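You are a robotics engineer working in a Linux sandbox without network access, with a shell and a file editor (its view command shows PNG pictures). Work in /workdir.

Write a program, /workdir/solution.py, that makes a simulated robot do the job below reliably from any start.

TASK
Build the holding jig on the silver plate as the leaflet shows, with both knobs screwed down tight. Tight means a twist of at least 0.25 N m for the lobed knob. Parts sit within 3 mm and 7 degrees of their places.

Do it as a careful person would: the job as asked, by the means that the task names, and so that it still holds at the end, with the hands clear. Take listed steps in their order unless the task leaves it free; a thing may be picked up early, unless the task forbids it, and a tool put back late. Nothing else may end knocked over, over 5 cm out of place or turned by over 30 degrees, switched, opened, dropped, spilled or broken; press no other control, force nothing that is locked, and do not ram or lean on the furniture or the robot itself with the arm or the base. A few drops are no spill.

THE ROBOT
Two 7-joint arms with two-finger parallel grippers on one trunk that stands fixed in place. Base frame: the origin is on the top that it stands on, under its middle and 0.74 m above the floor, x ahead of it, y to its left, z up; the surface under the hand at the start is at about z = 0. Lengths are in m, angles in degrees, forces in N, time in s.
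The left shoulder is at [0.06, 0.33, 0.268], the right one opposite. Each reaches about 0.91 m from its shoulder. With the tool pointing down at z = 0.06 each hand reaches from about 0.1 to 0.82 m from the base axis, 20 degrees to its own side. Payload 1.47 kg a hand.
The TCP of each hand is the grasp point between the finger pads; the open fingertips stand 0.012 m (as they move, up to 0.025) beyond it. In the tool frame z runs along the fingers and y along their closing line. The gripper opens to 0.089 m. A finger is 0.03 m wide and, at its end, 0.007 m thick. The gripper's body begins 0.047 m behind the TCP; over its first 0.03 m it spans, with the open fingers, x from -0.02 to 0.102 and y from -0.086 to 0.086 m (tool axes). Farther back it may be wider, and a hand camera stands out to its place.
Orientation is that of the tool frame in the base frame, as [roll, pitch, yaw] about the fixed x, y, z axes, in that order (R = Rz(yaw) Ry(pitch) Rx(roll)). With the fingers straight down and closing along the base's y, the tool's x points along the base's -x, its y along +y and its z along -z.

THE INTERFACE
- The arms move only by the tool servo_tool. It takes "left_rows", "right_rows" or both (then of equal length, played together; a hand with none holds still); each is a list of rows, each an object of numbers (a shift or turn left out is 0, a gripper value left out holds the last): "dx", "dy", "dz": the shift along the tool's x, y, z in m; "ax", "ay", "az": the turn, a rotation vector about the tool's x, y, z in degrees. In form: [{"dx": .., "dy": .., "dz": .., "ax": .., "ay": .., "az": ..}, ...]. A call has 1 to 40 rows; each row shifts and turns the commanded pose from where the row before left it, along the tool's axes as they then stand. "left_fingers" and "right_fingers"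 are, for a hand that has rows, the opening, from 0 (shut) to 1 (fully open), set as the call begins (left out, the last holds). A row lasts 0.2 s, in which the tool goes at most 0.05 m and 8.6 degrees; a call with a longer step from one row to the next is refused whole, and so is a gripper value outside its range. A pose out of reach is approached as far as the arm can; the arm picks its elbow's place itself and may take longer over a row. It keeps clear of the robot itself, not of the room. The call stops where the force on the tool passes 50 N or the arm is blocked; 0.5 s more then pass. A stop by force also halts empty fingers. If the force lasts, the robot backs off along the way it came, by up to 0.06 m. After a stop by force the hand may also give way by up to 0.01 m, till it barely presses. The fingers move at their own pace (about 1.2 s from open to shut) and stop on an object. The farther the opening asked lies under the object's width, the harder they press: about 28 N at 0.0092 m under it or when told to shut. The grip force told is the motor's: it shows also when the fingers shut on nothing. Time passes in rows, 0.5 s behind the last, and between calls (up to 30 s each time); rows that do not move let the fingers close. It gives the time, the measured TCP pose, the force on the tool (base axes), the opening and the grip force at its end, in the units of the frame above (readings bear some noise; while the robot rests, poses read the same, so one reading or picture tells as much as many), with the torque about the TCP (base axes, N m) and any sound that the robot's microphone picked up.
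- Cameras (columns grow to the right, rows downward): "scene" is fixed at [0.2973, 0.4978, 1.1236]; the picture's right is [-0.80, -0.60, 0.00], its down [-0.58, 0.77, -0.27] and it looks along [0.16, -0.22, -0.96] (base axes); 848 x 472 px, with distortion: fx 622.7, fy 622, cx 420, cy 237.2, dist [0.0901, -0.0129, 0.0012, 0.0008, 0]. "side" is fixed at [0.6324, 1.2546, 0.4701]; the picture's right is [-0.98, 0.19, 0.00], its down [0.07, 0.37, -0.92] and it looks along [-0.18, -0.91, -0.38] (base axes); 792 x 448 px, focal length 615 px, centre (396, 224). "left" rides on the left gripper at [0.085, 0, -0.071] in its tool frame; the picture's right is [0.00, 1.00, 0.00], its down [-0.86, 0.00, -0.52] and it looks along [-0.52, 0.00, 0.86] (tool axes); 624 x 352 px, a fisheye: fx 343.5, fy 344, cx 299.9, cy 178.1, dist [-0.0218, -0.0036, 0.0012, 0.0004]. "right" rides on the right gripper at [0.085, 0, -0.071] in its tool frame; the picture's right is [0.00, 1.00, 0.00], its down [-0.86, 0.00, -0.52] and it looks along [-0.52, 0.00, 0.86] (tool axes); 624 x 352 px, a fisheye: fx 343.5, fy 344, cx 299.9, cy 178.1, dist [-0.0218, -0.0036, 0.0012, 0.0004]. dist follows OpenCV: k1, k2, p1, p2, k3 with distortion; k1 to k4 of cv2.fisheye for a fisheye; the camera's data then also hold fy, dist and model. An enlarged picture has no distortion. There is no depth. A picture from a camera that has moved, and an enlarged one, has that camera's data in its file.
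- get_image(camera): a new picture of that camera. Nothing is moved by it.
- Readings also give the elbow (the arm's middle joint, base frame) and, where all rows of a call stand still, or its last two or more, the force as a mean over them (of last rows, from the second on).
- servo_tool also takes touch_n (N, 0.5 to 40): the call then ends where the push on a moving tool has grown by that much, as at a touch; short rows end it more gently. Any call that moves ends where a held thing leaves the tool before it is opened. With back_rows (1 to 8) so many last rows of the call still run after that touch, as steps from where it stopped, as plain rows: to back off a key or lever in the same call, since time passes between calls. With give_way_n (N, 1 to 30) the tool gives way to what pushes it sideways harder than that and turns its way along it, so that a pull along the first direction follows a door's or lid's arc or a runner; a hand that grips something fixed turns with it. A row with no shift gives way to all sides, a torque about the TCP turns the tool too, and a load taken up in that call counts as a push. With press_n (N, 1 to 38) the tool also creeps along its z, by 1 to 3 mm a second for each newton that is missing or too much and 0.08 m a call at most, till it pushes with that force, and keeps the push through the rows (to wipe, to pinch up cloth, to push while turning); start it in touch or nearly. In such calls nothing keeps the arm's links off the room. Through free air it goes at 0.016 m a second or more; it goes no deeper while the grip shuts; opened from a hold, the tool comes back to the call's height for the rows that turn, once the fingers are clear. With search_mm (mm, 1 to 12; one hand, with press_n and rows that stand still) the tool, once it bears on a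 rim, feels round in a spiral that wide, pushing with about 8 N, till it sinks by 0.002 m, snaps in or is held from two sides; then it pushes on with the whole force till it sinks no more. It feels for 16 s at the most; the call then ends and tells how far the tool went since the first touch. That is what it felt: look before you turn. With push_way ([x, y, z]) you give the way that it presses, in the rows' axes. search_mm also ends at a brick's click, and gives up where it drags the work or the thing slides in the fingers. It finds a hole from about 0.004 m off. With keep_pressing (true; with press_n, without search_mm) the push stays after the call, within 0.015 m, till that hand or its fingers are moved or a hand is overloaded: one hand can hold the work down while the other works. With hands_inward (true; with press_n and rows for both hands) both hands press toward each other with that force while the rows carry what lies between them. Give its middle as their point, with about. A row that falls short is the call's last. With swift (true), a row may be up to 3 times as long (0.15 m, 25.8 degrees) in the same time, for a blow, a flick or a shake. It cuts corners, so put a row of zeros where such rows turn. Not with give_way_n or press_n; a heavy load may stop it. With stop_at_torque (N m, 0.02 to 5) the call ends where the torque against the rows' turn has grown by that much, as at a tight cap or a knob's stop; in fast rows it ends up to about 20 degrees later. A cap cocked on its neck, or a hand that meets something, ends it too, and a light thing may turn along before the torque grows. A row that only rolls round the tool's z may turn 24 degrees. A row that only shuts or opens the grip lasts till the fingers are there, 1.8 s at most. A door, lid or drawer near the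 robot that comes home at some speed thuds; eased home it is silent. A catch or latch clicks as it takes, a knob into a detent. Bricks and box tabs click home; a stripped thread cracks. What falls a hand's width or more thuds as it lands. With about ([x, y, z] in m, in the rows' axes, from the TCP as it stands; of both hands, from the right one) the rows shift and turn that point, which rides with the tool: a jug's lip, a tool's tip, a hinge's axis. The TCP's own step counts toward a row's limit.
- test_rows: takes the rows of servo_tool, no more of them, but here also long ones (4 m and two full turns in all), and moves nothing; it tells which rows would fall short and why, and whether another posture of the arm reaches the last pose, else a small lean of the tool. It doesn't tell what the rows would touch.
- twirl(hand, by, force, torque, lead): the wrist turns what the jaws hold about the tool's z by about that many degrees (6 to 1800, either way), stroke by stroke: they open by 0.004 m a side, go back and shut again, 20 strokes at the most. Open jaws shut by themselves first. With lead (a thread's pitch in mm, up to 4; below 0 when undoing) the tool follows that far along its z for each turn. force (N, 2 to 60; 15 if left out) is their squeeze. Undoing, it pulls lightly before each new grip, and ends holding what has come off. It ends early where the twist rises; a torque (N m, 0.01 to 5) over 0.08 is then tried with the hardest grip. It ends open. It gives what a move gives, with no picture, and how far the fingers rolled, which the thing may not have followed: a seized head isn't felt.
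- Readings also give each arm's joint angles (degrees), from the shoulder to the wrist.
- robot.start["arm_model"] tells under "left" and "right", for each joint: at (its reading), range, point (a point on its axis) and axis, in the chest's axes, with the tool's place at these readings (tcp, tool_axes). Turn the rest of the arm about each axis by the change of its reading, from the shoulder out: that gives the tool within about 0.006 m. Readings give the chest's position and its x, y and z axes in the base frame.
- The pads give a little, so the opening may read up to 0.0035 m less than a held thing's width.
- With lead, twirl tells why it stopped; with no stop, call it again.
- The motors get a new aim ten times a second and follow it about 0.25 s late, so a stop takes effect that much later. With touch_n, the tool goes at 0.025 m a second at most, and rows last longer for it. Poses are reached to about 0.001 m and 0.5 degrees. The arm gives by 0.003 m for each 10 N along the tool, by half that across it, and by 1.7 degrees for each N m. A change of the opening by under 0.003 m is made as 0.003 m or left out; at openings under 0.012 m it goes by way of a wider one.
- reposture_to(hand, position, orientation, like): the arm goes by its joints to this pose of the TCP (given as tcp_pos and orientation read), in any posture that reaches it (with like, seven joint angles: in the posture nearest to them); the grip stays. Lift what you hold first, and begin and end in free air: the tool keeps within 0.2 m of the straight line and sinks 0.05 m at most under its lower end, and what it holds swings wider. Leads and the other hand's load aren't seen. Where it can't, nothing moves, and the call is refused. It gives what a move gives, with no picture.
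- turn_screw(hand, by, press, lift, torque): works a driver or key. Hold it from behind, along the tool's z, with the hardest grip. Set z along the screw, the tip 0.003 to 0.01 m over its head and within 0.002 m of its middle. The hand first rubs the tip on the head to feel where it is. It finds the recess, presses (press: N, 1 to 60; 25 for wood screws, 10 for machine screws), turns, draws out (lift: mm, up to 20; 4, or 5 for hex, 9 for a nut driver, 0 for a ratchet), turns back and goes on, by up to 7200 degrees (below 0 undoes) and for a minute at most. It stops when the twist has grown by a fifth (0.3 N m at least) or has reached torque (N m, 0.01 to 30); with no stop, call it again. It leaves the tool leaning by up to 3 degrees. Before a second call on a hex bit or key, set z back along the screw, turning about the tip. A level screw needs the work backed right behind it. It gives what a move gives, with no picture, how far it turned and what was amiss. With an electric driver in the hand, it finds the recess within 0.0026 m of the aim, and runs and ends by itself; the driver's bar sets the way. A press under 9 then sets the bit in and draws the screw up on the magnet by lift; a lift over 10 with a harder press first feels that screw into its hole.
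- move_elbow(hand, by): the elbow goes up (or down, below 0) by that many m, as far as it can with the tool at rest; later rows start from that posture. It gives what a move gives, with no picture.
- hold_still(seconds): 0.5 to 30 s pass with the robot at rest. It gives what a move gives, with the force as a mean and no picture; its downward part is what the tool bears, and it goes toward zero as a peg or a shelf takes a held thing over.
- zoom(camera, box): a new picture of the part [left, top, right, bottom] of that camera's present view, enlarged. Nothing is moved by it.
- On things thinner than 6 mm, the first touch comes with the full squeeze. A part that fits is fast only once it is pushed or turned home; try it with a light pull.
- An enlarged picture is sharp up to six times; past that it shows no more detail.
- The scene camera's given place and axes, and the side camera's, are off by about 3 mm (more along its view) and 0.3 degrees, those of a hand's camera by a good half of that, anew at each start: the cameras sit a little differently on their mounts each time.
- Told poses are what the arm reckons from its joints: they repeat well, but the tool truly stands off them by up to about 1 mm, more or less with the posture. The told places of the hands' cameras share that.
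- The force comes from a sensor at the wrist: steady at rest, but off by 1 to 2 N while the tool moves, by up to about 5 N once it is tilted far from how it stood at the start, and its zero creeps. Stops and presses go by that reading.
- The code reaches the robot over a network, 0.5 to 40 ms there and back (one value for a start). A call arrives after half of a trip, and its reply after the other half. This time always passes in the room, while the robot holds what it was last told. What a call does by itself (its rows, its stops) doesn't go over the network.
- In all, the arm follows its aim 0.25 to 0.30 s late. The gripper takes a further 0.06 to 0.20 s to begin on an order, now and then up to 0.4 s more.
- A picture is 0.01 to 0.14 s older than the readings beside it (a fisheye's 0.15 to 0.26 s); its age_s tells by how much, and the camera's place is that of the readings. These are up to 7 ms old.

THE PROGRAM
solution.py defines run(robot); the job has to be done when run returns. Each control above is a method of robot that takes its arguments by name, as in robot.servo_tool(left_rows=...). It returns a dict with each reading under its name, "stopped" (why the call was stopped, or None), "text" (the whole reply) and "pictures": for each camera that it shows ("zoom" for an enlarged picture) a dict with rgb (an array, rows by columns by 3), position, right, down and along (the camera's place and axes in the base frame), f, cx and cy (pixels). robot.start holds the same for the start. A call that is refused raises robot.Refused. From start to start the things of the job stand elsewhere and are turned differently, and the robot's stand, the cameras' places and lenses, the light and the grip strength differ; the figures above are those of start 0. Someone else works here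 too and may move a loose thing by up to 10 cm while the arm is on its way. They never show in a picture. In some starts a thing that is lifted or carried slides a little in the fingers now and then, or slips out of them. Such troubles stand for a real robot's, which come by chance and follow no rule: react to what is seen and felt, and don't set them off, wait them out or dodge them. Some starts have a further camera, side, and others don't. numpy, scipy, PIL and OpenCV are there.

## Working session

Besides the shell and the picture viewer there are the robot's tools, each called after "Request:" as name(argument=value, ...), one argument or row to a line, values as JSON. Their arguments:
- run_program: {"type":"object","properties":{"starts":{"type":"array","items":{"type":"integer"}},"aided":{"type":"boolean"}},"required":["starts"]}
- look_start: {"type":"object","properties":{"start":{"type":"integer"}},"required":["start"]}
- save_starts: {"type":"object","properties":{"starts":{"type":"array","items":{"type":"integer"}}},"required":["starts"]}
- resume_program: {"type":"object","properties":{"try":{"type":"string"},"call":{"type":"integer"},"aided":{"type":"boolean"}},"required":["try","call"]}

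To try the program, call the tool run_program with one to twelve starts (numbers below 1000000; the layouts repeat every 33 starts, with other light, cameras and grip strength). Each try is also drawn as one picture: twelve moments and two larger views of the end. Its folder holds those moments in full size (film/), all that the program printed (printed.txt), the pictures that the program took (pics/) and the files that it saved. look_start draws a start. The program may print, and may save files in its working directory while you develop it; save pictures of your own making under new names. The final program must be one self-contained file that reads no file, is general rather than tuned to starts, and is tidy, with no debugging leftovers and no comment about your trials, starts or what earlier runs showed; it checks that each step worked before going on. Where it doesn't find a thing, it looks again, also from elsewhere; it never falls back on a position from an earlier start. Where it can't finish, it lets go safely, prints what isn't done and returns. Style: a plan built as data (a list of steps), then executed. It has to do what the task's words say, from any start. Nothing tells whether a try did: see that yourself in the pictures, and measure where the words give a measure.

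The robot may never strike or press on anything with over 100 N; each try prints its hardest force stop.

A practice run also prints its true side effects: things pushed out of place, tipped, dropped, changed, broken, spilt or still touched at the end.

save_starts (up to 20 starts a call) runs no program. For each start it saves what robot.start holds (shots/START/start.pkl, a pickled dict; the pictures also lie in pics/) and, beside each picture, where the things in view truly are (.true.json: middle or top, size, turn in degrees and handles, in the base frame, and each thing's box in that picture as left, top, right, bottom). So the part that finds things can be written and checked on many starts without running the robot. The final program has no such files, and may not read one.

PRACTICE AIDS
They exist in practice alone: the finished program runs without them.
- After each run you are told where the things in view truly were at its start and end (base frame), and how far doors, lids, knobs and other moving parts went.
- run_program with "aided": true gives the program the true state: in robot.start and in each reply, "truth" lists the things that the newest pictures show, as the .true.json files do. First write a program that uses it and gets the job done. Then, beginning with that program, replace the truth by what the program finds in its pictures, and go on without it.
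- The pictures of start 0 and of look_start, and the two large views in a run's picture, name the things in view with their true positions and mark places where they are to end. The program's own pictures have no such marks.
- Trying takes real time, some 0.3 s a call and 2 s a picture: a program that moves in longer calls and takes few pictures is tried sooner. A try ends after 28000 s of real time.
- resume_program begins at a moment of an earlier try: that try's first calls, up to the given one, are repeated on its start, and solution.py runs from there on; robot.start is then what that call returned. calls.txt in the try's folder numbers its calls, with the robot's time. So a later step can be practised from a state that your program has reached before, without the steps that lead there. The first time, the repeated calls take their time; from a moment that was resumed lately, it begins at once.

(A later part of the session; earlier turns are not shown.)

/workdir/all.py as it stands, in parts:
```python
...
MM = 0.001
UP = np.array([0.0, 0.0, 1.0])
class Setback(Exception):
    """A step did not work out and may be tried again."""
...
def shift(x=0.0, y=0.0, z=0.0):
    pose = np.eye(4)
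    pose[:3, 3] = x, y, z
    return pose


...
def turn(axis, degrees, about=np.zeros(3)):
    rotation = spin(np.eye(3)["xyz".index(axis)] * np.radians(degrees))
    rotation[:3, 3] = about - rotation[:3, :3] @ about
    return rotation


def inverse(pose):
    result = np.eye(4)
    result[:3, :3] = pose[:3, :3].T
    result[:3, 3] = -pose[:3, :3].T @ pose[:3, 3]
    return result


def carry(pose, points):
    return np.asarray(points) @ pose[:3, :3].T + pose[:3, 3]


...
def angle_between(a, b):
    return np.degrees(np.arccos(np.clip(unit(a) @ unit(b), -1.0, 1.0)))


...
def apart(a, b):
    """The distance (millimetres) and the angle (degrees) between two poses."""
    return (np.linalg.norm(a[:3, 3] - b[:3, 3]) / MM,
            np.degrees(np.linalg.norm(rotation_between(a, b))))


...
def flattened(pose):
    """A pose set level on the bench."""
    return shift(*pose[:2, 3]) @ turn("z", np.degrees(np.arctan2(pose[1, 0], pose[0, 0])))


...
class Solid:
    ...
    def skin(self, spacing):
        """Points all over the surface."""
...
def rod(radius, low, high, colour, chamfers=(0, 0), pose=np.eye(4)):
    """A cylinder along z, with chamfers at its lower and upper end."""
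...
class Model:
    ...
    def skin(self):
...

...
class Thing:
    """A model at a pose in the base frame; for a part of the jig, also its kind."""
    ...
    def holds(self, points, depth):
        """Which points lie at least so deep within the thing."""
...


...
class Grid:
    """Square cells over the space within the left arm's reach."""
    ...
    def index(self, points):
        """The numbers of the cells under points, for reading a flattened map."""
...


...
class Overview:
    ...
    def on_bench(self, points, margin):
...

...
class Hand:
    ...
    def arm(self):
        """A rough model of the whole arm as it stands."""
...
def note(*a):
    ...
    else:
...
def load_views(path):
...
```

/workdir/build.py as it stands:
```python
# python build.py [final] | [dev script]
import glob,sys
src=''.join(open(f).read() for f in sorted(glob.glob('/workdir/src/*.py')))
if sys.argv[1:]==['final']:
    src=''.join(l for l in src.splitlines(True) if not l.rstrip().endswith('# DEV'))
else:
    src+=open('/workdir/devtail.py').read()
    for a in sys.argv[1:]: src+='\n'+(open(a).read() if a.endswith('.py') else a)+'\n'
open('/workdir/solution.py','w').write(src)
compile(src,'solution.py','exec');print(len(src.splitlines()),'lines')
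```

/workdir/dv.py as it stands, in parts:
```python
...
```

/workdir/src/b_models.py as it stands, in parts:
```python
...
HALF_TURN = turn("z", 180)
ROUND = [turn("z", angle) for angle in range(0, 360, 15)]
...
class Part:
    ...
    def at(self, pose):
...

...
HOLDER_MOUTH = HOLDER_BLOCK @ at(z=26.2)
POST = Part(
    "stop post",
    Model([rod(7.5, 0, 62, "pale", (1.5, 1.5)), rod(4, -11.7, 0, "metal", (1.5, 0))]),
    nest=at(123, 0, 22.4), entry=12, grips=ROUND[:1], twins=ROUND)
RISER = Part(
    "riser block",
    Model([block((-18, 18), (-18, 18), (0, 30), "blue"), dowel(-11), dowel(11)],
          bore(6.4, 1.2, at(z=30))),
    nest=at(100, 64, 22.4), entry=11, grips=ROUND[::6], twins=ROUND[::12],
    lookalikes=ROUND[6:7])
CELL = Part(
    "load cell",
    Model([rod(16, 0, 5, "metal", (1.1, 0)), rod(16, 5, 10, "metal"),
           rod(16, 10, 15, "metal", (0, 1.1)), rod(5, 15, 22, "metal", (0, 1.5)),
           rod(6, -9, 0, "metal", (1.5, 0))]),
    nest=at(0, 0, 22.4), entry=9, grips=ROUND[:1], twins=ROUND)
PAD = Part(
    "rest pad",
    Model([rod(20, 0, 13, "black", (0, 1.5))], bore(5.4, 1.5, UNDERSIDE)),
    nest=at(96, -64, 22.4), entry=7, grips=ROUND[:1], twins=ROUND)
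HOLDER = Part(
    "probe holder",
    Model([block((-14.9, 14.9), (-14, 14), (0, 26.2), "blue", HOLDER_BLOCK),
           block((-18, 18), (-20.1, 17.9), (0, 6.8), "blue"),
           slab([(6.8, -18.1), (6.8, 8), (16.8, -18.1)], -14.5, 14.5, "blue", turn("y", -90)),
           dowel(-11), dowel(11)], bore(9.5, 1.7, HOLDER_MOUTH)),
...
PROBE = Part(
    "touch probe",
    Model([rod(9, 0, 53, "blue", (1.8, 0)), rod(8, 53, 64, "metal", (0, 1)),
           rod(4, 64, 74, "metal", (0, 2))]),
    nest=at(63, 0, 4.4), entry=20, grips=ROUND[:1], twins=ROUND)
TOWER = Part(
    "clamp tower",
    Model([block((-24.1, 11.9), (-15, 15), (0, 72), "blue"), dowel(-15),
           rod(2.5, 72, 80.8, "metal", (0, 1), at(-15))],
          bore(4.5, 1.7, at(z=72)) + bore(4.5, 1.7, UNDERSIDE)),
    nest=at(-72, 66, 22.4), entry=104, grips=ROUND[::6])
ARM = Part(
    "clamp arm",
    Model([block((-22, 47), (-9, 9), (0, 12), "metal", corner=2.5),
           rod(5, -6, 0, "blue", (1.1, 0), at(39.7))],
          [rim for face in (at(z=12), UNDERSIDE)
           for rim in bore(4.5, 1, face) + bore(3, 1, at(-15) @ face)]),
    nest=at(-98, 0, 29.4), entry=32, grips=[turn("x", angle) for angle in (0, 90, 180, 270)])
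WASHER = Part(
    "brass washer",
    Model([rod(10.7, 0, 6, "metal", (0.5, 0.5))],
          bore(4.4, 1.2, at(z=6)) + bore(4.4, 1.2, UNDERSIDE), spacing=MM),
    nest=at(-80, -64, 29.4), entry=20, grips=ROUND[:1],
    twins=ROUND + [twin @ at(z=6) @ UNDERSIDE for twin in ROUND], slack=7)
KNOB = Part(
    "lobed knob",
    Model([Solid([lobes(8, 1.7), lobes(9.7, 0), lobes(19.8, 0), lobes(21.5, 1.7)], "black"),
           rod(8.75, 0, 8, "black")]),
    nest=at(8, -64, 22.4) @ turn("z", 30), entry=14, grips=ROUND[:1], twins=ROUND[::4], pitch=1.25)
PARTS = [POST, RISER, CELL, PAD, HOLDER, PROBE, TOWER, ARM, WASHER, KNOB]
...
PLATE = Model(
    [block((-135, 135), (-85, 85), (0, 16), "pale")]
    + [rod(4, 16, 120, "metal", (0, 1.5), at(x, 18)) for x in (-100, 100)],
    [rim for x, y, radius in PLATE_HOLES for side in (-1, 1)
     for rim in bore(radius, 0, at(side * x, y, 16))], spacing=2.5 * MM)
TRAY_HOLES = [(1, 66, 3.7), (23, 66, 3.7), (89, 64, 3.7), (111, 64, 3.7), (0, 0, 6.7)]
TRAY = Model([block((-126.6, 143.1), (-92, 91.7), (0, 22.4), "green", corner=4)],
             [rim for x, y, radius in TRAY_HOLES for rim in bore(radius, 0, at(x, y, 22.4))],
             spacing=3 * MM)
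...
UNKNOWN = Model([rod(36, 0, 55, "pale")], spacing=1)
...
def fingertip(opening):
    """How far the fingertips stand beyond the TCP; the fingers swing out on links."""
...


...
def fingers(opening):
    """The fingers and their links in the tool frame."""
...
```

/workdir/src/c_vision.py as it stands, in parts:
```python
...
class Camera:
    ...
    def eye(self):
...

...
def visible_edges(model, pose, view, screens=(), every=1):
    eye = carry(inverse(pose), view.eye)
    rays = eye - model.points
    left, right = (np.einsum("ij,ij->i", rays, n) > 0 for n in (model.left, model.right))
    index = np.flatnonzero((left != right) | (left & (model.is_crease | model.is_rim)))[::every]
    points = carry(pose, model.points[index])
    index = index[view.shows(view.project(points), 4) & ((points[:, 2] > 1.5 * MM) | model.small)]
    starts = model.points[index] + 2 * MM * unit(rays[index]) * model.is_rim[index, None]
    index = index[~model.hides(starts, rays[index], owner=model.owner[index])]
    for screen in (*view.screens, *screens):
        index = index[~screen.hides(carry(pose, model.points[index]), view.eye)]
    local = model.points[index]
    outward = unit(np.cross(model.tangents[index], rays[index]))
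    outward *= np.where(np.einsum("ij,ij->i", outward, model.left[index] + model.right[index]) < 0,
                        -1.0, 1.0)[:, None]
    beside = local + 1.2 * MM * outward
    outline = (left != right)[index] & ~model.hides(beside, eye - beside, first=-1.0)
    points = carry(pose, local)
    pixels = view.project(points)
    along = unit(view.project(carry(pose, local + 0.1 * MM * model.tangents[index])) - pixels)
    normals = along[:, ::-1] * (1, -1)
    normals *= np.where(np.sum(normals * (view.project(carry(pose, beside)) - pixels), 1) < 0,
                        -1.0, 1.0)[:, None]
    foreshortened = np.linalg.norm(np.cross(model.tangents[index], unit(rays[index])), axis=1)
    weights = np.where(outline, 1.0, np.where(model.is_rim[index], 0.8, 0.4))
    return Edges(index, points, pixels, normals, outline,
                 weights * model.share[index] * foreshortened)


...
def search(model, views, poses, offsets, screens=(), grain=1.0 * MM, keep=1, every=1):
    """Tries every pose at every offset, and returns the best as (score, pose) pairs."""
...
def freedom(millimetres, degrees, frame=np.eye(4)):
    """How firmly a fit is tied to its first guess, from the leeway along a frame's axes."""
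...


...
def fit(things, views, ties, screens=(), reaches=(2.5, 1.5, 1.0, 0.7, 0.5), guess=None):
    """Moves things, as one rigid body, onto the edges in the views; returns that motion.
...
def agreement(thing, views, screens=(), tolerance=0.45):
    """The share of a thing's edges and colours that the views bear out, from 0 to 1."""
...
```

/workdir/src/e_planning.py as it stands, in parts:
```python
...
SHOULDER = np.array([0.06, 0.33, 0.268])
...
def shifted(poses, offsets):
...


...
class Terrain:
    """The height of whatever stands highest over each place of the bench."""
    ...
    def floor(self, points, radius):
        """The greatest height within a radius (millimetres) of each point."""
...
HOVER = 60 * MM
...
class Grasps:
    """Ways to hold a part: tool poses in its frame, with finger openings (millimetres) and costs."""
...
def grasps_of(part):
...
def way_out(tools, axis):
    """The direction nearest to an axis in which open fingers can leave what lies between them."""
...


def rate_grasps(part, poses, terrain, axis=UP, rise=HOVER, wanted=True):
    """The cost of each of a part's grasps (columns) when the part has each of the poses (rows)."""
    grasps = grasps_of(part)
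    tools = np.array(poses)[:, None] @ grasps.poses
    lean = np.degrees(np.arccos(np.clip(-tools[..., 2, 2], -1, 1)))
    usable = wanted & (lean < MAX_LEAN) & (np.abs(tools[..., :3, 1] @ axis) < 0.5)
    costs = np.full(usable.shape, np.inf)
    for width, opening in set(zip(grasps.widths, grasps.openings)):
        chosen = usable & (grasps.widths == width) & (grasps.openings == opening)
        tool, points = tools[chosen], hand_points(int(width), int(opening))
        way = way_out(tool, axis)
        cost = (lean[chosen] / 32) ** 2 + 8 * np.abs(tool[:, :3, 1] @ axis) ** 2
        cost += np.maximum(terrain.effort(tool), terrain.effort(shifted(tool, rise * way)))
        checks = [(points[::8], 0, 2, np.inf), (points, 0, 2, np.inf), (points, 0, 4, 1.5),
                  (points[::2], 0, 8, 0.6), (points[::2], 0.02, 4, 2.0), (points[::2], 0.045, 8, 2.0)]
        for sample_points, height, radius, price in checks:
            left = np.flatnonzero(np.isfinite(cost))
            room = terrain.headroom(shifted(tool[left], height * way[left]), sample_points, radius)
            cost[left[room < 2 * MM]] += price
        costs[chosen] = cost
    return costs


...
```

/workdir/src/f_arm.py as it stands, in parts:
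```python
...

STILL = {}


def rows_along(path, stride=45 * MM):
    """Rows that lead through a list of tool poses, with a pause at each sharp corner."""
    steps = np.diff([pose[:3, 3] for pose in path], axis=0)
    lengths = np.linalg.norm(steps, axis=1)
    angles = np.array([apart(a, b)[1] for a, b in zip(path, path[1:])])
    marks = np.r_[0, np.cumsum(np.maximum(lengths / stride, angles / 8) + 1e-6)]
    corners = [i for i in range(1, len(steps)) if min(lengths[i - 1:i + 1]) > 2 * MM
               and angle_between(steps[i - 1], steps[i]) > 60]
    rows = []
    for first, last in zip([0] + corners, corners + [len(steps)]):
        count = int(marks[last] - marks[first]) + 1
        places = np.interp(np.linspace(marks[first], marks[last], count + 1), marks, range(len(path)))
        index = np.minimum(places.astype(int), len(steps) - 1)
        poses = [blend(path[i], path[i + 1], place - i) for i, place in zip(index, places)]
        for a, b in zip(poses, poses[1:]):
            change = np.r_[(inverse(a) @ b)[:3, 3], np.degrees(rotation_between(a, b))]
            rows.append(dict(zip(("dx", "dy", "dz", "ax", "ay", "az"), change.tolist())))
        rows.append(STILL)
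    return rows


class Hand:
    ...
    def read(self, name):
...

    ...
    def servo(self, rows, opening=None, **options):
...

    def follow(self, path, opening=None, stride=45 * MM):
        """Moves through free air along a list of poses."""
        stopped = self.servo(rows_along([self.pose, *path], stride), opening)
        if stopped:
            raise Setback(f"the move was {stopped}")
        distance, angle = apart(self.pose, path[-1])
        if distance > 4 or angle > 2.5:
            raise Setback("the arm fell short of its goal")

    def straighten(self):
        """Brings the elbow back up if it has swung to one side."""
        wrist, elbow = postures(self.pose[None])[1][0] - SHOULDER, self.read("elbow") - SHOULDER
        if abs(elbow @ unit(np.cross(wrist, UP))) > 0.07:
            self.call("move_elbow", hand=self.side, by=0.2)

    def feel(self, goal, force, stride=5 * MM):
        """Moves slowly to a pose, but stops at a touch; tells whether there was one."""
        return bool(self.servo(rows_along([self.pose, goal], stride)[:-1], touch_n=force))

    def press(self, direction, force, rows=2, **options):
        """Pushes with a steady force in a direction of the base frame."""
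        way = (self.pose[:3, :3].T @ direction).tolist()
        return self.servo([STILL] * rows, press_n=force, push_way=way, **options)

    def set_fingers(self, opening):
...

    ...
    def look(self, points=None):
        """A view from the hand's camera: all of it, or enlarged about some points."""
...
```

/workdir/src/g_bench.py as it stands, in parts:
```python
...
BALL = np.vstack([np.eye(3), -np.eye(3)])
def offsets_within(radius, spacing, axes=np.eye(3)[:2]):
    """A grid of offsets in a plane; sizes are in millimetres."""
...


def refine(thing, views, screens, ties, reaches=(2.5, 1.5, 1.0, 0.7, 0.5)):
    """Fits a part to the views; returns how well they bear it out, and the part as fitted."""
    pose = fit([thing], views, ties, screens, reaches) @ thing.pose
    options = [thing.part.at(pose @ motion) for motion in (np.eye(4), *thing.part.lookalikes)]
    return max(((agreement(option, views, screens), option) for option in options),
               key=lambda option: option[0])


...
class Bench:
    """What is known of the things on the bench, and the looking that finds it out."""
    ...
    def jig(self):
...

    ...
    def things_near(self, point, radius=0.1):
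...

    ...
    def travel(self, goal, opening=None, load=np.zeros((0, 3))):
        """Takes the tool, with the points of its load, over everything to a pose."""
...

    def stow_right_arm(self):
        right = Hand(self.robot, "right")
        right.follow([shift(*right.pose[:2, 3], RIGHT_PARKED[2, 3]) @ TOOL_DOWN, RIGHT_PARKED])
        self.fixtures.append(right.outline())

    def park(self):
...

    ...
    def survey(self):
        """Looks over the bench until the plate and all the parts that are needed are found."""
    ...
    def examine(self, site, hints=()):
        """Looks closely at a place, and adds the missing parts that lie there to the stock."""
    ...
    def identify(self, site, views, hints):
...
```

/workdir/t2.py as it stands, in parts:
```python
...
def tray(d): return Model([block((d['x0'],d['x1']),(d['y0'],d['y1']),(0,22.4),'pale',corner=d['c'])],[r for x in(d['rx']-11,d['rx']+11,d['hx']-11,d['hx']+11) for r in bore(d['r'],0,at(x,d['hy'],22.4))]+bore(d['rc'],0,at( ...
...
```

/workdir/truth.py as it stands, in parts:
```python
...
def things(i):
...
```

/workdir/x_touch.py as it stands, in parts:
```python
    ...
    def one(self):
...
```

```bash
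cd /workdir
python - <<'EOF'
s=open('src/b_models.py').read()
s=s.replace('(-85, 85), (0, 16), "pale")','(-85, 85), (0, 18), "pale")').replace('rod(4, 16, 120,','rod(4, 18, 120,').replace('at(side * x, y, 16)','at(side * x, y, 18)')
s=s.replace('entry=104','entry=102').replace('entry=32,','entry=30,').replace('entry=20, grips=ROUND[:1],\n    twins=ROUND + ','entry=18, grips=ROUND[:1],\n    twins=ROUND + ').replace('entry=14,','entry=12,')
open('src/b_models.py','w').write(s)
s=open('src/c_vision.py').read()
s=s.replace('''    for screen in (*view.screens, *screens):
''','''    for screen in (*view.screens, *screens) if len(index) else ():
''')
open('src/c_vision.py','w').write(s)
s=open('src/e_planning.py').read()
s=s.replace('''def rate_grasps(part, poses, terrain, axis=UP, rise=HOVER, wanted=True):
    """The cost of each of a part's grasps (columns) when the part has each of the poses (rows)."""
    grasps = grasps_of(part)
''','''def rate_grasps(grasps, poses, terrain, axis=UP, rise=HOVER, wanted=True):
    """The cost of each grasp (columns) when its part has each of the poses (rows)."""
''')
open('src/e_planning.py','w').write(s)
s=open('src/f_arm.py').read()
s=s.replace('''        count = int(marks[last] - marks[first]) + 1
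        places = np.interp(np.linspace(marks[first], marks[last], count + 1), marks, range(len(path)))
''','''        tail = np.array([0.75, 0.25, 0.05]) if last == len(steps) and ease_out else np.zeros(1)
        stops = marks[last] - tail * min(1, marks[last] - marks[first])
        stops = np.r_[np.linspace(marks[first], stops[0], int(stops[0] - marks[first]) + 2), stops[1:]]
        places = np.interp(np.union1d(stops, marks[last]), marks, range(len(path)))
''').replace("def rows_along(path, stride=45 * MM):","def rows_along(path, stride, ease_out):")
a=s.index("    def follow(");b=s.index("    def straighten")
s=s[:a]+'''    def follow(self, path, opening=None, stride=45 * MM):
        """Moves through free air along a list of poses."""
        stopped = self.servo(rows_along([self.pose, *path], stride, True), opening)
        if stopped:
            raise Setback(f"the move was {stopped}")
        distance, angle = apart(self.pose, path[-1])
        note("follow", distance, angle) if distance > 1.5 or angle > 0.7 else None  # DEV
        if distance > 9 or angle > 4:
            raise Setback("the arm fell short of its goal")

'''+s[b:]
a=s.index("    def feel(");b=s.index("    def press")
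s=s[:a]+'''    def feel(self, path, force, stride=5 * MM):
        """Moves slowly along a list of poses, but stops at a touch; tells whether there was one."""
        return bool(self.servo(rows_along([self.pose, *path], stride, False), touch_n=force))

    def relax(self, free_force):
        """Takes the arm's aim back by as much as the present load bends the arm."""
        load = self.pose[:3, :3].T @ (self.read("force") - free_force)
        if np.linalg.norm(load) > 3:
            self.servo([dict(zip(("dx", "dy", "dz"), (load * ARM_GIVE).tolist()))])

'''+s[b:]
s=s.replace("STILL = {}\n","STILL = {}\nARM_GIVE = np.array([0.1, 0.1, 0.28]) * MM  # for each newton along the tool's axes\n")
open('src/f_arm.py','w').write(s)
s=open('src/g_bench.py').read()
s=s.replace('''    def stow_right_arm(self):''','''    def free_spot(self, terrain):
        """A clear place on the bench, in easy reach and near the plate."""
        places = Grid(16 * MM).points().reshape(-1, 3)
        costs = 3 * np.abs(np.linalg.norm((places - SHOULDER)[:, :2], axis=1) - 0.5)
        costs += np.linalg.norm(places - self.plate.centre, axis=1)
        for radius, price in ((45, np.inf), (70, 1.0), (100, 0.2)):
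            costs[(terrain.floor(places, radius) > 0) | ~self.overview.on_bench(places, radius * MM)] += price
        return places[costs.argmin()]

    def stow_right_arm(self):''')
open('src/g_bench.py','w').write(s)
EOF
cat > src/h_fitter.py <<'EOF'


# ---------------------------------------------------------------------------------------------
# Fitting the parts
# ---------------------------------------------------------------------------------------------

@dataclass
class Hold:
    """A part between the fingers."""
    part: Part
    pose: np.ndarray  # in the tool frame
    width: int
    opening: int
    failures: int = 0

    def as_grasps(self):
        return Grasps(*(np.array([value]) for value in (inverse(self.pose), self.width, self.opening, 0.0)))


class Fitter:
    """Takes parts from the bench to their seats, by way of the bench where one grasp won't do."""

    def __init__(self, bench):
        self.bench, self.hand = bench, bench.hand
        self.hold = None
        self.lost = None  # where a part was when it went missing

    @property
    def held(self):
        return self.hold.part.at(self.hand.pose @ self.hold.pose)

    def fit_part(self, step):
        for _ in range(14):
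            try:
                if self.hold is None:
                    self.find_lost_parts()
                    self.fetch(step)
                self.deliver(step)
            except Setback as setback:
                note("SETBACK", step.part.name, str(setback)[:150])  # DEV
                self.recover()
            if any(seat is step.seat for _, seat in self.bench.built):
                return
        raise Setback("the part could not be seated")

    def recover(self):
        """Notes a part that has left the fingers, and lifts the hand off the work."""
        hand = self.hand
        if self.hold and hand.gap < self.hold.width - 5:
            self.lost, self.hold = self.held, None
        with suppress(Setback):
            hand.feel([shifted(hand.pose, 0.025 * UP)], 25)

    def find_lost_parts(self):
        bench, lost = self.bench, self.lost
        if bench.missing and lost:
            self.lost = None
            below = lost.centre * (1, 1, 0)
            below[2] = min(Terrain([bench.plate] + bench.trays).floor(below, 0), 0.0224)
            homes = [tray.pose @ lost.part.nest for tray in bench.trays]
            bench.strangers.append(Thing(UNKNOWN, shift(*below)))
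            with suppress(Setback):
                bench.examine(below, [lost] + [lost.part.at(home) for home in homes])
        if bench.missing:
            bench.survey()

    # Choosing ----------------------------------------------------------------------------------

    def destinations(self, step, grasps, holding, terrain):
        """Where a part can go (its seat first, then rests on the bench) and each grasp's cost there."""
        part, seat = step.part, self.bench.plate.pose @ step.seat
        wanted = np.isfinite(holding)
        on_axis = np.hypot(*grasps.poses[:, :2, 3].T) < 2 * MM
        coaxial = on_axis & (grasps.poses[:, 2, 2] < -np.cos(np.radians(4)))
        goals = [seat @ twin for twin in part.twins]
        costs = rate_grasps(grasps, goals, terrain, seat[:3, 2], max(HOVER, (part.entry + 20) * MM),
                            wanted & (coaxial | (part.pitch == 0)))
        if (costs + holding).min() > holding.min() + 8:
            spot = shift(*self.bench.free_spot(terrain))
            for rest in (rest for rest, firm in part.rests if firm):
                poses = [spot @ heading @ rest for heading in ROUND[::2]]
                tilt = min(angle_between((rest @ twin)[:3, 2], UP) for twin in part.twins)
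                goals += poses
                costs = np.vstack([costs, rate_grasps(grasps, poses, terrain, wanted=wanted) + 7 + tilt / 9])
        return goals, costs

    def fetch(self, step):
        """Picks up the part, and in the way, that promises the easiest passage to the seat."""
        bench, part = self.bench, step.part
        grasps, options = grasps_of(part), []
        for thing in (thing for thing in bench.stock if thing.part is part):
            terrain = bench.terrain(without=thing)
            picks = rate_grasps(grasps, [thing.pose @ twin for twin in part.twins], terrain)
            holding = grasps.costs + picks.min(0)
            if np.isfinite(holding.min()):
                costs = holding + self.destinations(step, grasps, holding, terrain)[1].min(0)
                best = costs.argmin()
                distance = np.linalg.norm(thing.centre - (bench.plate.pose @ step.seat)[:3, 3])
                in_the_way = bench.plate.holds([thing.centre * (1, 1, 0) + 0.009 * UP], -0.01)[0]
                options.append((costs[best] + 5 * distance - 30 * in_the_way, thing,
                                part.twins[picks[:, best].argmin()], best))
        cost, thing, twin, best = min(options, key=lambda option: option[0], default=[np.inf] * 4)
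        if np.isinf(cost):
            raise Setback(f"no {part.name} can be grasped")
        note("fetch", thing, cost, "grasp", grasps.poses[best][:3, 3] / MM, angle_between(grasps.poses[best][:3, 2], -UP))  # DEV
        thing.pose = thing.pose @ twin
        self.pick(thing, Hold(part, inverse(grasps.poses[best]), grasps.widths[best], grasps.openings[best]))

    def deliver(self, step):
        """Takes the held part to its seat, or else lays it down for a better grasp."""
        hold, twins = self.hold, step.part.twins
        terrain = self.bench.terrain()
        holding = np.array([0.0])
        goals, costs = self.destinations(step, hold.as_grasps(), holding, terrain)
        best = costs.argmin()
        if np.isinf(costs.min()):
            raise Setback(f"there is nowhere to put the {step.part.name}")
        note("deliver", best < len(twins), costs.min())  # DEV
        if best < len(twins):
            self.seat(step, twins[best])
        else:
            self.lay_down(goals[best])

    # Picking up and laying down ----------------------------------------------------------------

    def track(self, thing):
        """Looks at a part that is about to be picked up, and corrects its pose."""
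        view = self.hand.look(thing.centre + (thing.model.radius + 10 * MM) * BALL)
        screens = [other for other in self.bench.things_near(thing.centre) if other is not thing]
        poses = [turn("z", angle, thing.centre) @ thing.pose for angle in (0, -6, 6)]
        guess = search(thing.model, [view], poses, offsets_within(9, 0.7), screens, 0.7 * MM)[0][1]
        ties = freedom((3, 3, 0.5), (0.7, 0.7, 5))
        options = [refine(thing.part.at(pose), [view], screens, ties, lookalikes=False)
                   for pose in (thing.pose, guess)]
        score, found = options[options[1][0] > options[0][0] + 0.03]
        note("track", found, score, apart(found.pose, thing.pose))  # DEV
        if score < 0.3:
            self.bench.stock.remove(thing)
            self.lost = thing
            raise Setback(f"the {thing.part.name} is not where it was")
        thing.pose = found.pose

    def pick(self, thing, hold):
        bench, hand = self.bench, self.hand
        grasp = inverse(hold.pose)
        way = way_out(thing.pose @ grasp, UP)
        bench.travel(shifted(thing.pose @ grasp, HOVER * way), hold.opening)
        self.track(thing)
        tool = thing.pose @ grasp
        hover = shifted(tool, (HOVER - 4 * MM) * way)
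        bench.stock.remove(thing)
        if not hand.feel([hover, tool], 6):
            offset = inverse(hand.pose) @ tool
            hand.set_fingers(0)
            note("grip", hand.gap, hold.width, offset[:3, 3] / MM, hand.read("force"))  # DEV
            if abs(hand.gap - hold.width) < 3:
                hold.pose = shift(offset[0, 3], 0, offset[2, 3]) @ hold.pose
                self.hold = hold
                hand.follow([shifted(tool, 0.035 * UP)], stride=12 * MM)
                return
            hand.set_fingers(hold.opening)
        self.lost = thing
        bench.shunned.append(tool)
        hand.follow([hover], stride=15 * MM)
        raise Setback(f"the fingers did not close on the {thing.part.name}")

    def carry_to(self, pose):
        """Carries the held part to a pose."""
        hold = self.hold
        self.bench.travel(pose @ inverse(hold.pose), load=carry(hold.pose, hold.part.model.skin[::4]))
        if self.hand.gap < hold.width - 5:
            raise Setback(f"the {hold.part.name} has left the fingers")

    def check_hold(self, view):
        """Measures how the part sits in the fingers; tells whether it has shifted much."""
        hold, tool = self.hold, self.hand.pose
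        part, expected = hold.part, self.held
        steady = refine(expected, [view], (), freedom((0.6, 0.2, 0.6), (0.5, 1, 0.5), tool), lookalikes=False)
        pad = np.array([0, 0, fingertip(hold.width) - 8]) * MM
        poses = [tool @ shift(*offset) @ turn("y", angle, pad) @ hold.pose
                 for offset in offsets_within(21, 7, np.eye(3)[::2]) if offset @ tool[2, :3] < 4 * MM
                 for angle in (0, -7, 7, -15, 15, -25, 25)]
        guesses = search(part.model, [view], poses, offsets_within(5, 1, tool[:3, ::2].T[:2]),
                         grain=0.8 * MM, keep=3, every=2)
        slid = max((refine(part.at(pose), [view], (), freedom((3, 0.2, 3), (0.5, 5, 0.5), tool),
                           (3, 2, 1.5, 1, 0.7, 0.5), lookalikes=False) for _, pose in guesses),
                   key=lambda option: option[0])
        found = slid[1] if slid[0] > steady[0] + 0.08 else steady[1]
        note("hold", steady[0], tool[:3, :3].T @ (steady[1].centre - expected.centre) / MM, apart(steady[1].pose, expected.pose)[1], "slid", slid[0], tool[:3, :3].T @ (slid[1].centre - expected.centre) / MM, apart(slid[1].pose, expected.pose)[1])  # DEV
        hold.pose = inverse(tool) @ found.pose
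        distance, angle = apart(found.pose, expected.pose)
        return distance > 4 or angle > 4

    def release(self, axis):
        """Opens the fingers and draws the hand back; returns the part as it was let go."""
        hand, thing = self.hand, self.held
        hand.set_fingers(self.hold.opening)
        self.hold, self.lost = None, thing
        hand.follow([shifted(hand.pose, HOVER * way_out(hand.pose, axis))], stride=20 * MM)
        return thing

    def lay_down(self, goal):
        hand = self.hand
        self.carry_to(shifted(goal, 0.025 * UP))
        if self.check_hold(hand.look(carry(self.held.pose, 1.3 * self.held.model.corners))):
            return
        free_force, tool = hand.read("force"), goal @ inverse(self.hold.pose)
        hand.feel([shifted(tool, 0.02 * UP), shifted(tool, -0.002 * UP)], 3, stride=2.5 * MM)
        hand.relax(free_force)
        self.bench.stock.append(self.release(UP))

    # Seating -----------------------------------------------------------------------------------

    def sight_seat(self, step, things):
        """Looks at a seat and some things; returns the view and where the seat appears in it."""
        bench = self.bench
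        seat = bench.plate.pose @ step.seat
        points = [carry(thing.pose, thing.model.corners) for thing in things]
        view = self.hand.look(np.vstack(points + [seat[:3, 3] + 0.045 * BALL[[0, 1, 3, 4]]]))
        motion = fit(bench.jig, [view], freedom((1.5, 1.5, 0.5), (0.1, 0.1, 0.4)), things,
                     (3, 2, 1.5, 1, 0.7, 0.5))
        plate = Thing(PLATE, motion @ bench.plate.pose)
        note("sight", (motion @ seat - seat)[:3, 3] / MM, agreement(plate, [view], bench.jig[1:] + things))  # DEV
        return view, motion @ seat

    def seat(self, step, twin):
        bench, hand, part = self.bench, self.hand, step.part
        seat = bench.plate.pose @ step.seat
        self.carry_to(seat @ at(z=part.entry + 20) @ twin)
        view, seat = self.sight_seat(step, [self.held])
        if self.check_hold(view):
            return
        free_force = hand.read("force")

        def tool_at(height):
            return seat @ at(z=height) @ twin @ inverse(self.hold.pose)

        def height():
            return (inverse(seat) @ self.held.pose @ inverse(twin))[2, 3] / MM

        if part.pitch:
            hand.feel([tool_at(part.entry + 15), tool_at(0)], 3, stride=2 * MM)
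            self.screw_on(step, seat, height)
        else:
            lowest = max(part.slack - 3, 0)
            hand.feel([tool_at(part.entry + 15), tool_at(lowest - 1)], 5, stride=(3 + part.entry / 50) * MM)
            note("felt", height(), hand.read("force") - free_force)  # DEV
            for _ in range(3):
                if height() < part.slack + 1.5:
                    break
                hand.press(-seat[:3, 2], 12, search_mm=3)
                note("searched", height(), hand.read("force") - free_force)  # DEV
            if not part.slack:
                hand.press(-seat[:3, 2], 10)
                note("pressed", height(), hand.read("force") - free_force)  # DEV
            hand.relax(free_force)
            if height() > part.slack + 2.5:
                self.hold.failures += 1
                hand.follow([tool_at(part.entry + 20)], stride=10 * MM)
                raise Setback(f"the {part.name} would not go in")
        self.release(seat[:3, 2])
        self.confirm(step)

    def screw_on(self, step, seat, height):
        raise NotImplementedError

    def confirm(self, step):
        """Checks by eye that a part is in its seat."""
        bench, part = self.bench, step.part
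        view, seat = self.sight_seat(step, [part.at(bench.plate.pose @ step.seat)])
        score, thing = refine(part.at(seat), [view], bench.jig, freedom((1, 1, 1), (1, 1, 2)), lookalikes=False)
        note("confirm", score, (inverse(seat) @ thing.pose)[:3, 3] / MM, apart(seat, thing.pose)[1])  # DEV
        bench.built.append((part, step.seat))
        self.lost = None


# ---------------------------------------------------------------------------------------------
# The plan
# ---------------------------------------------------------------------------------------------

@dataclass(eq=False)
class Step:
    part: Part
    side: str
    seat: np.ndarray  # in the plate's frame


def pair(part, x, y, z, pose=np.eye(4), mirrored=False):
    """The two steps that fit a part on the left and on the right of the plate."""
    return [Step(part, "left", at(-x, y, z) @ pose),
            Step(part, "right", at(x, y, z) @ (HALF_TURN if mirrored else np.eye(4)) @ pose)]


PLAN = [
    *pair(POST, 44, 71, 18),
    *pair(RISER, 44, 18, 18),
    *pair(CELL, 44, 18, 48),
    *pair(PAD, 44, 18, 64),
    *pair(HOLDER, 44, -57, 18),
    *pair(PROBE, 44, -57, 18, HOLDER_MOUTH @ at(z=-20)),
    *pair(TOWER, 100, 18, 18, mirrored=True),
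    *pair(ARM, 100, 18, 90, mirrored=True),
    *pair(WASHER, 100, 18, 102),
    *pair(KNOB, 100, 18, 108),
]


def run(robot):
    bench = Bench(robot, [step.part for step in PLAN])
    fitter = Fitter(bench)
    steps = list(PLAN)
    try:
        bench.stow_right_arm()
        bench.survey()
        while steps:
            fitter.fit_part(steps[0])
            steps.pop(0)
    except Setback as setback:
        print(f"Stopped: {setback}.")
        print("Not done:", ", ".join(f"{step.side} {step.part.name}" for step in steps))
    bench.park()
EOF
python - <<'EOF'
s=open('/workdir/src/g_bench.py').read()
s=s.replace('''def refine(thing, views, screens, ties, reaches=(2.5, 1.5, 1.0, 0.7, 0.5)):''','''def refine(thing, views, screens, ties, reaches=(2.5, 1.5, 1.0, 0.7, 0.5), lookalikes=True):''')
s=s.replace('''for motion in (np.eye(4), *thing.part.lookalikes)]''','''for motion in (np.eye(4), *thing.part.lookalikes * lookalikes)]''')
open('/workdir/src/g_bench.py','w').write(s)
EOF
cat > t.py <<'EOF'
exec(open('dv.py').read())
from truth import things
# offline recognition test on the saved close views of run 008
_ST['quiet']=True
run=sys.argv[1];k=int(run.split('start')[1])%33;V=load_views(run)
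class R: start={}
b=Bench.__new__(Bench);b.needed=PARTS*2;b.built=[]
last=V[-1].things;b.plate=last[0];b.trays=[t for t in last if t.model is TRAY]
for t in b.trays: t.pose=flattened(t.pose)
T=things(k)
loose=[t for t in T if t['foot_top_z'][0]<0.003 and t['name']!='jig plate']
b.stock=[p.at(t.pose@p.nest) for t in b.trays for p in PARTS if not any(l['name']==p.name and np.linalg.norm(l['centre']-t.centre)<.3 for l in loose)]
print(run,[(l['name'][:7],l['centre'],l['yaw'],l['tilt']) for l in loose])
for l in open(run+'/log.txt'):
    if 'site' in l:
        site=np.array(l.split('(')[1].strip(')\n').split(),float)*MM;i=int(l.split('#')[1].split()[0])
        if site[2]>0.01: continue
        t0=time.time();_ST['quiet']=False;b.identify(site,V[i-1:i+1],());print('  %.1fs'%(time.time()-t0))
EOF
(python t.py runs/009_start34 > v/1.txt 2>&1 & python t.py runs/009_start37 > v/2.txt 2>&1; wait); cat v/1.txt v/2.txt
```

```text
runs/009_start34 [('riser b', [0.8, 0.45, 0.021], 41.0, 0), ('probe h', [0.695, 0.401, 0.017], 136.0, 110), ('riser b', [0.349, 0.046, 0.021], -38.0, 0), ('probe h', [0.262, -0.025, 0.024], -179.0, 53)]
0 #-1 identify True riser block[348.2 46.7 18.5 y143.2 t0.5] 0.79
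0 #-1 identify True riser block[348.2 46.7 18.5 y143.1 t0.5] 0.79
0 #-1 identify False None 0
  12.0s
0 #-1 identify True probe holder[257.1 -16.1 23.1 y-166.9 t33.6] 0.49
0 #-1 identify True probe holder[257.1 -16.1 23.1 y-166.9 t33.6] 0.49
0 #-1 identify False probe holder[261.0 -24.7 22.6 y-178.3 t53.4] 0.82
  10.0s
0 #-1 identify True probe holder[699.5 405.6 17.7 y-43.4 t93.3] 0.47
0 #-1 identify True probe holder[699.5 405.6 17.7 y-43.4 t93.3] 0.47
0 #-1 identify False probe holder[693.2 403.8 15.9 y134.6 t110.7] 0.66
  9.5s
0 #-1 identify True None 0
0 #-1 identify True None 0
0 #-1 identify False None 0
  0.0s
runs/009_start37 [('riser b', [0.7, 0.354, 0.021], 155.0, 0), ('riser b', [0.255, -0.059, 0.021], 55.0, 0), ('probe h', [0.28, -0.02, 0.024], -79.0, 50)]
0 #-1 identify True riser block[255.2 -58.7 19.1 y54.3 t0.4] 0.78
0 #-1 identify True riser block[255.2 -58.7 19.1 y54.3 t0.3] 0.78
0 #-1 identify False probe holder[280.1 -19.9 22.6 y-79.1 t49.9] 0.78
  11.4s
0 #-1 identify True None 0
0 #-1 identify True None 0
0 #-1 identify False None 0
  0.0s
```

```bash
cd /workdir && ls && wc -l src/*.py
```

```text
all.py
build.py
devlib.py
devtail.py
dimfit.py
dump.py
dv.py
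exp.py
k0.py
meas.py
mont.py
parts_cal.py
pics
plate_cal.py
plate_cal2.py
rect.py
runs
shots
solution.py
src
start0
t.py
t2.py
trayposes.pkl
truth.py
v
x_survey.py
x_touch.py
  256 src/a_geometry.py
  189 src/b_models.py
  271 src/c_vision.py
  169 src/d_layout.py
  242 src/e_planning.py
  132 src/f_arm.py
  281 src/g_bench.py
  321 src/h_fitter.py
 1861 total
```

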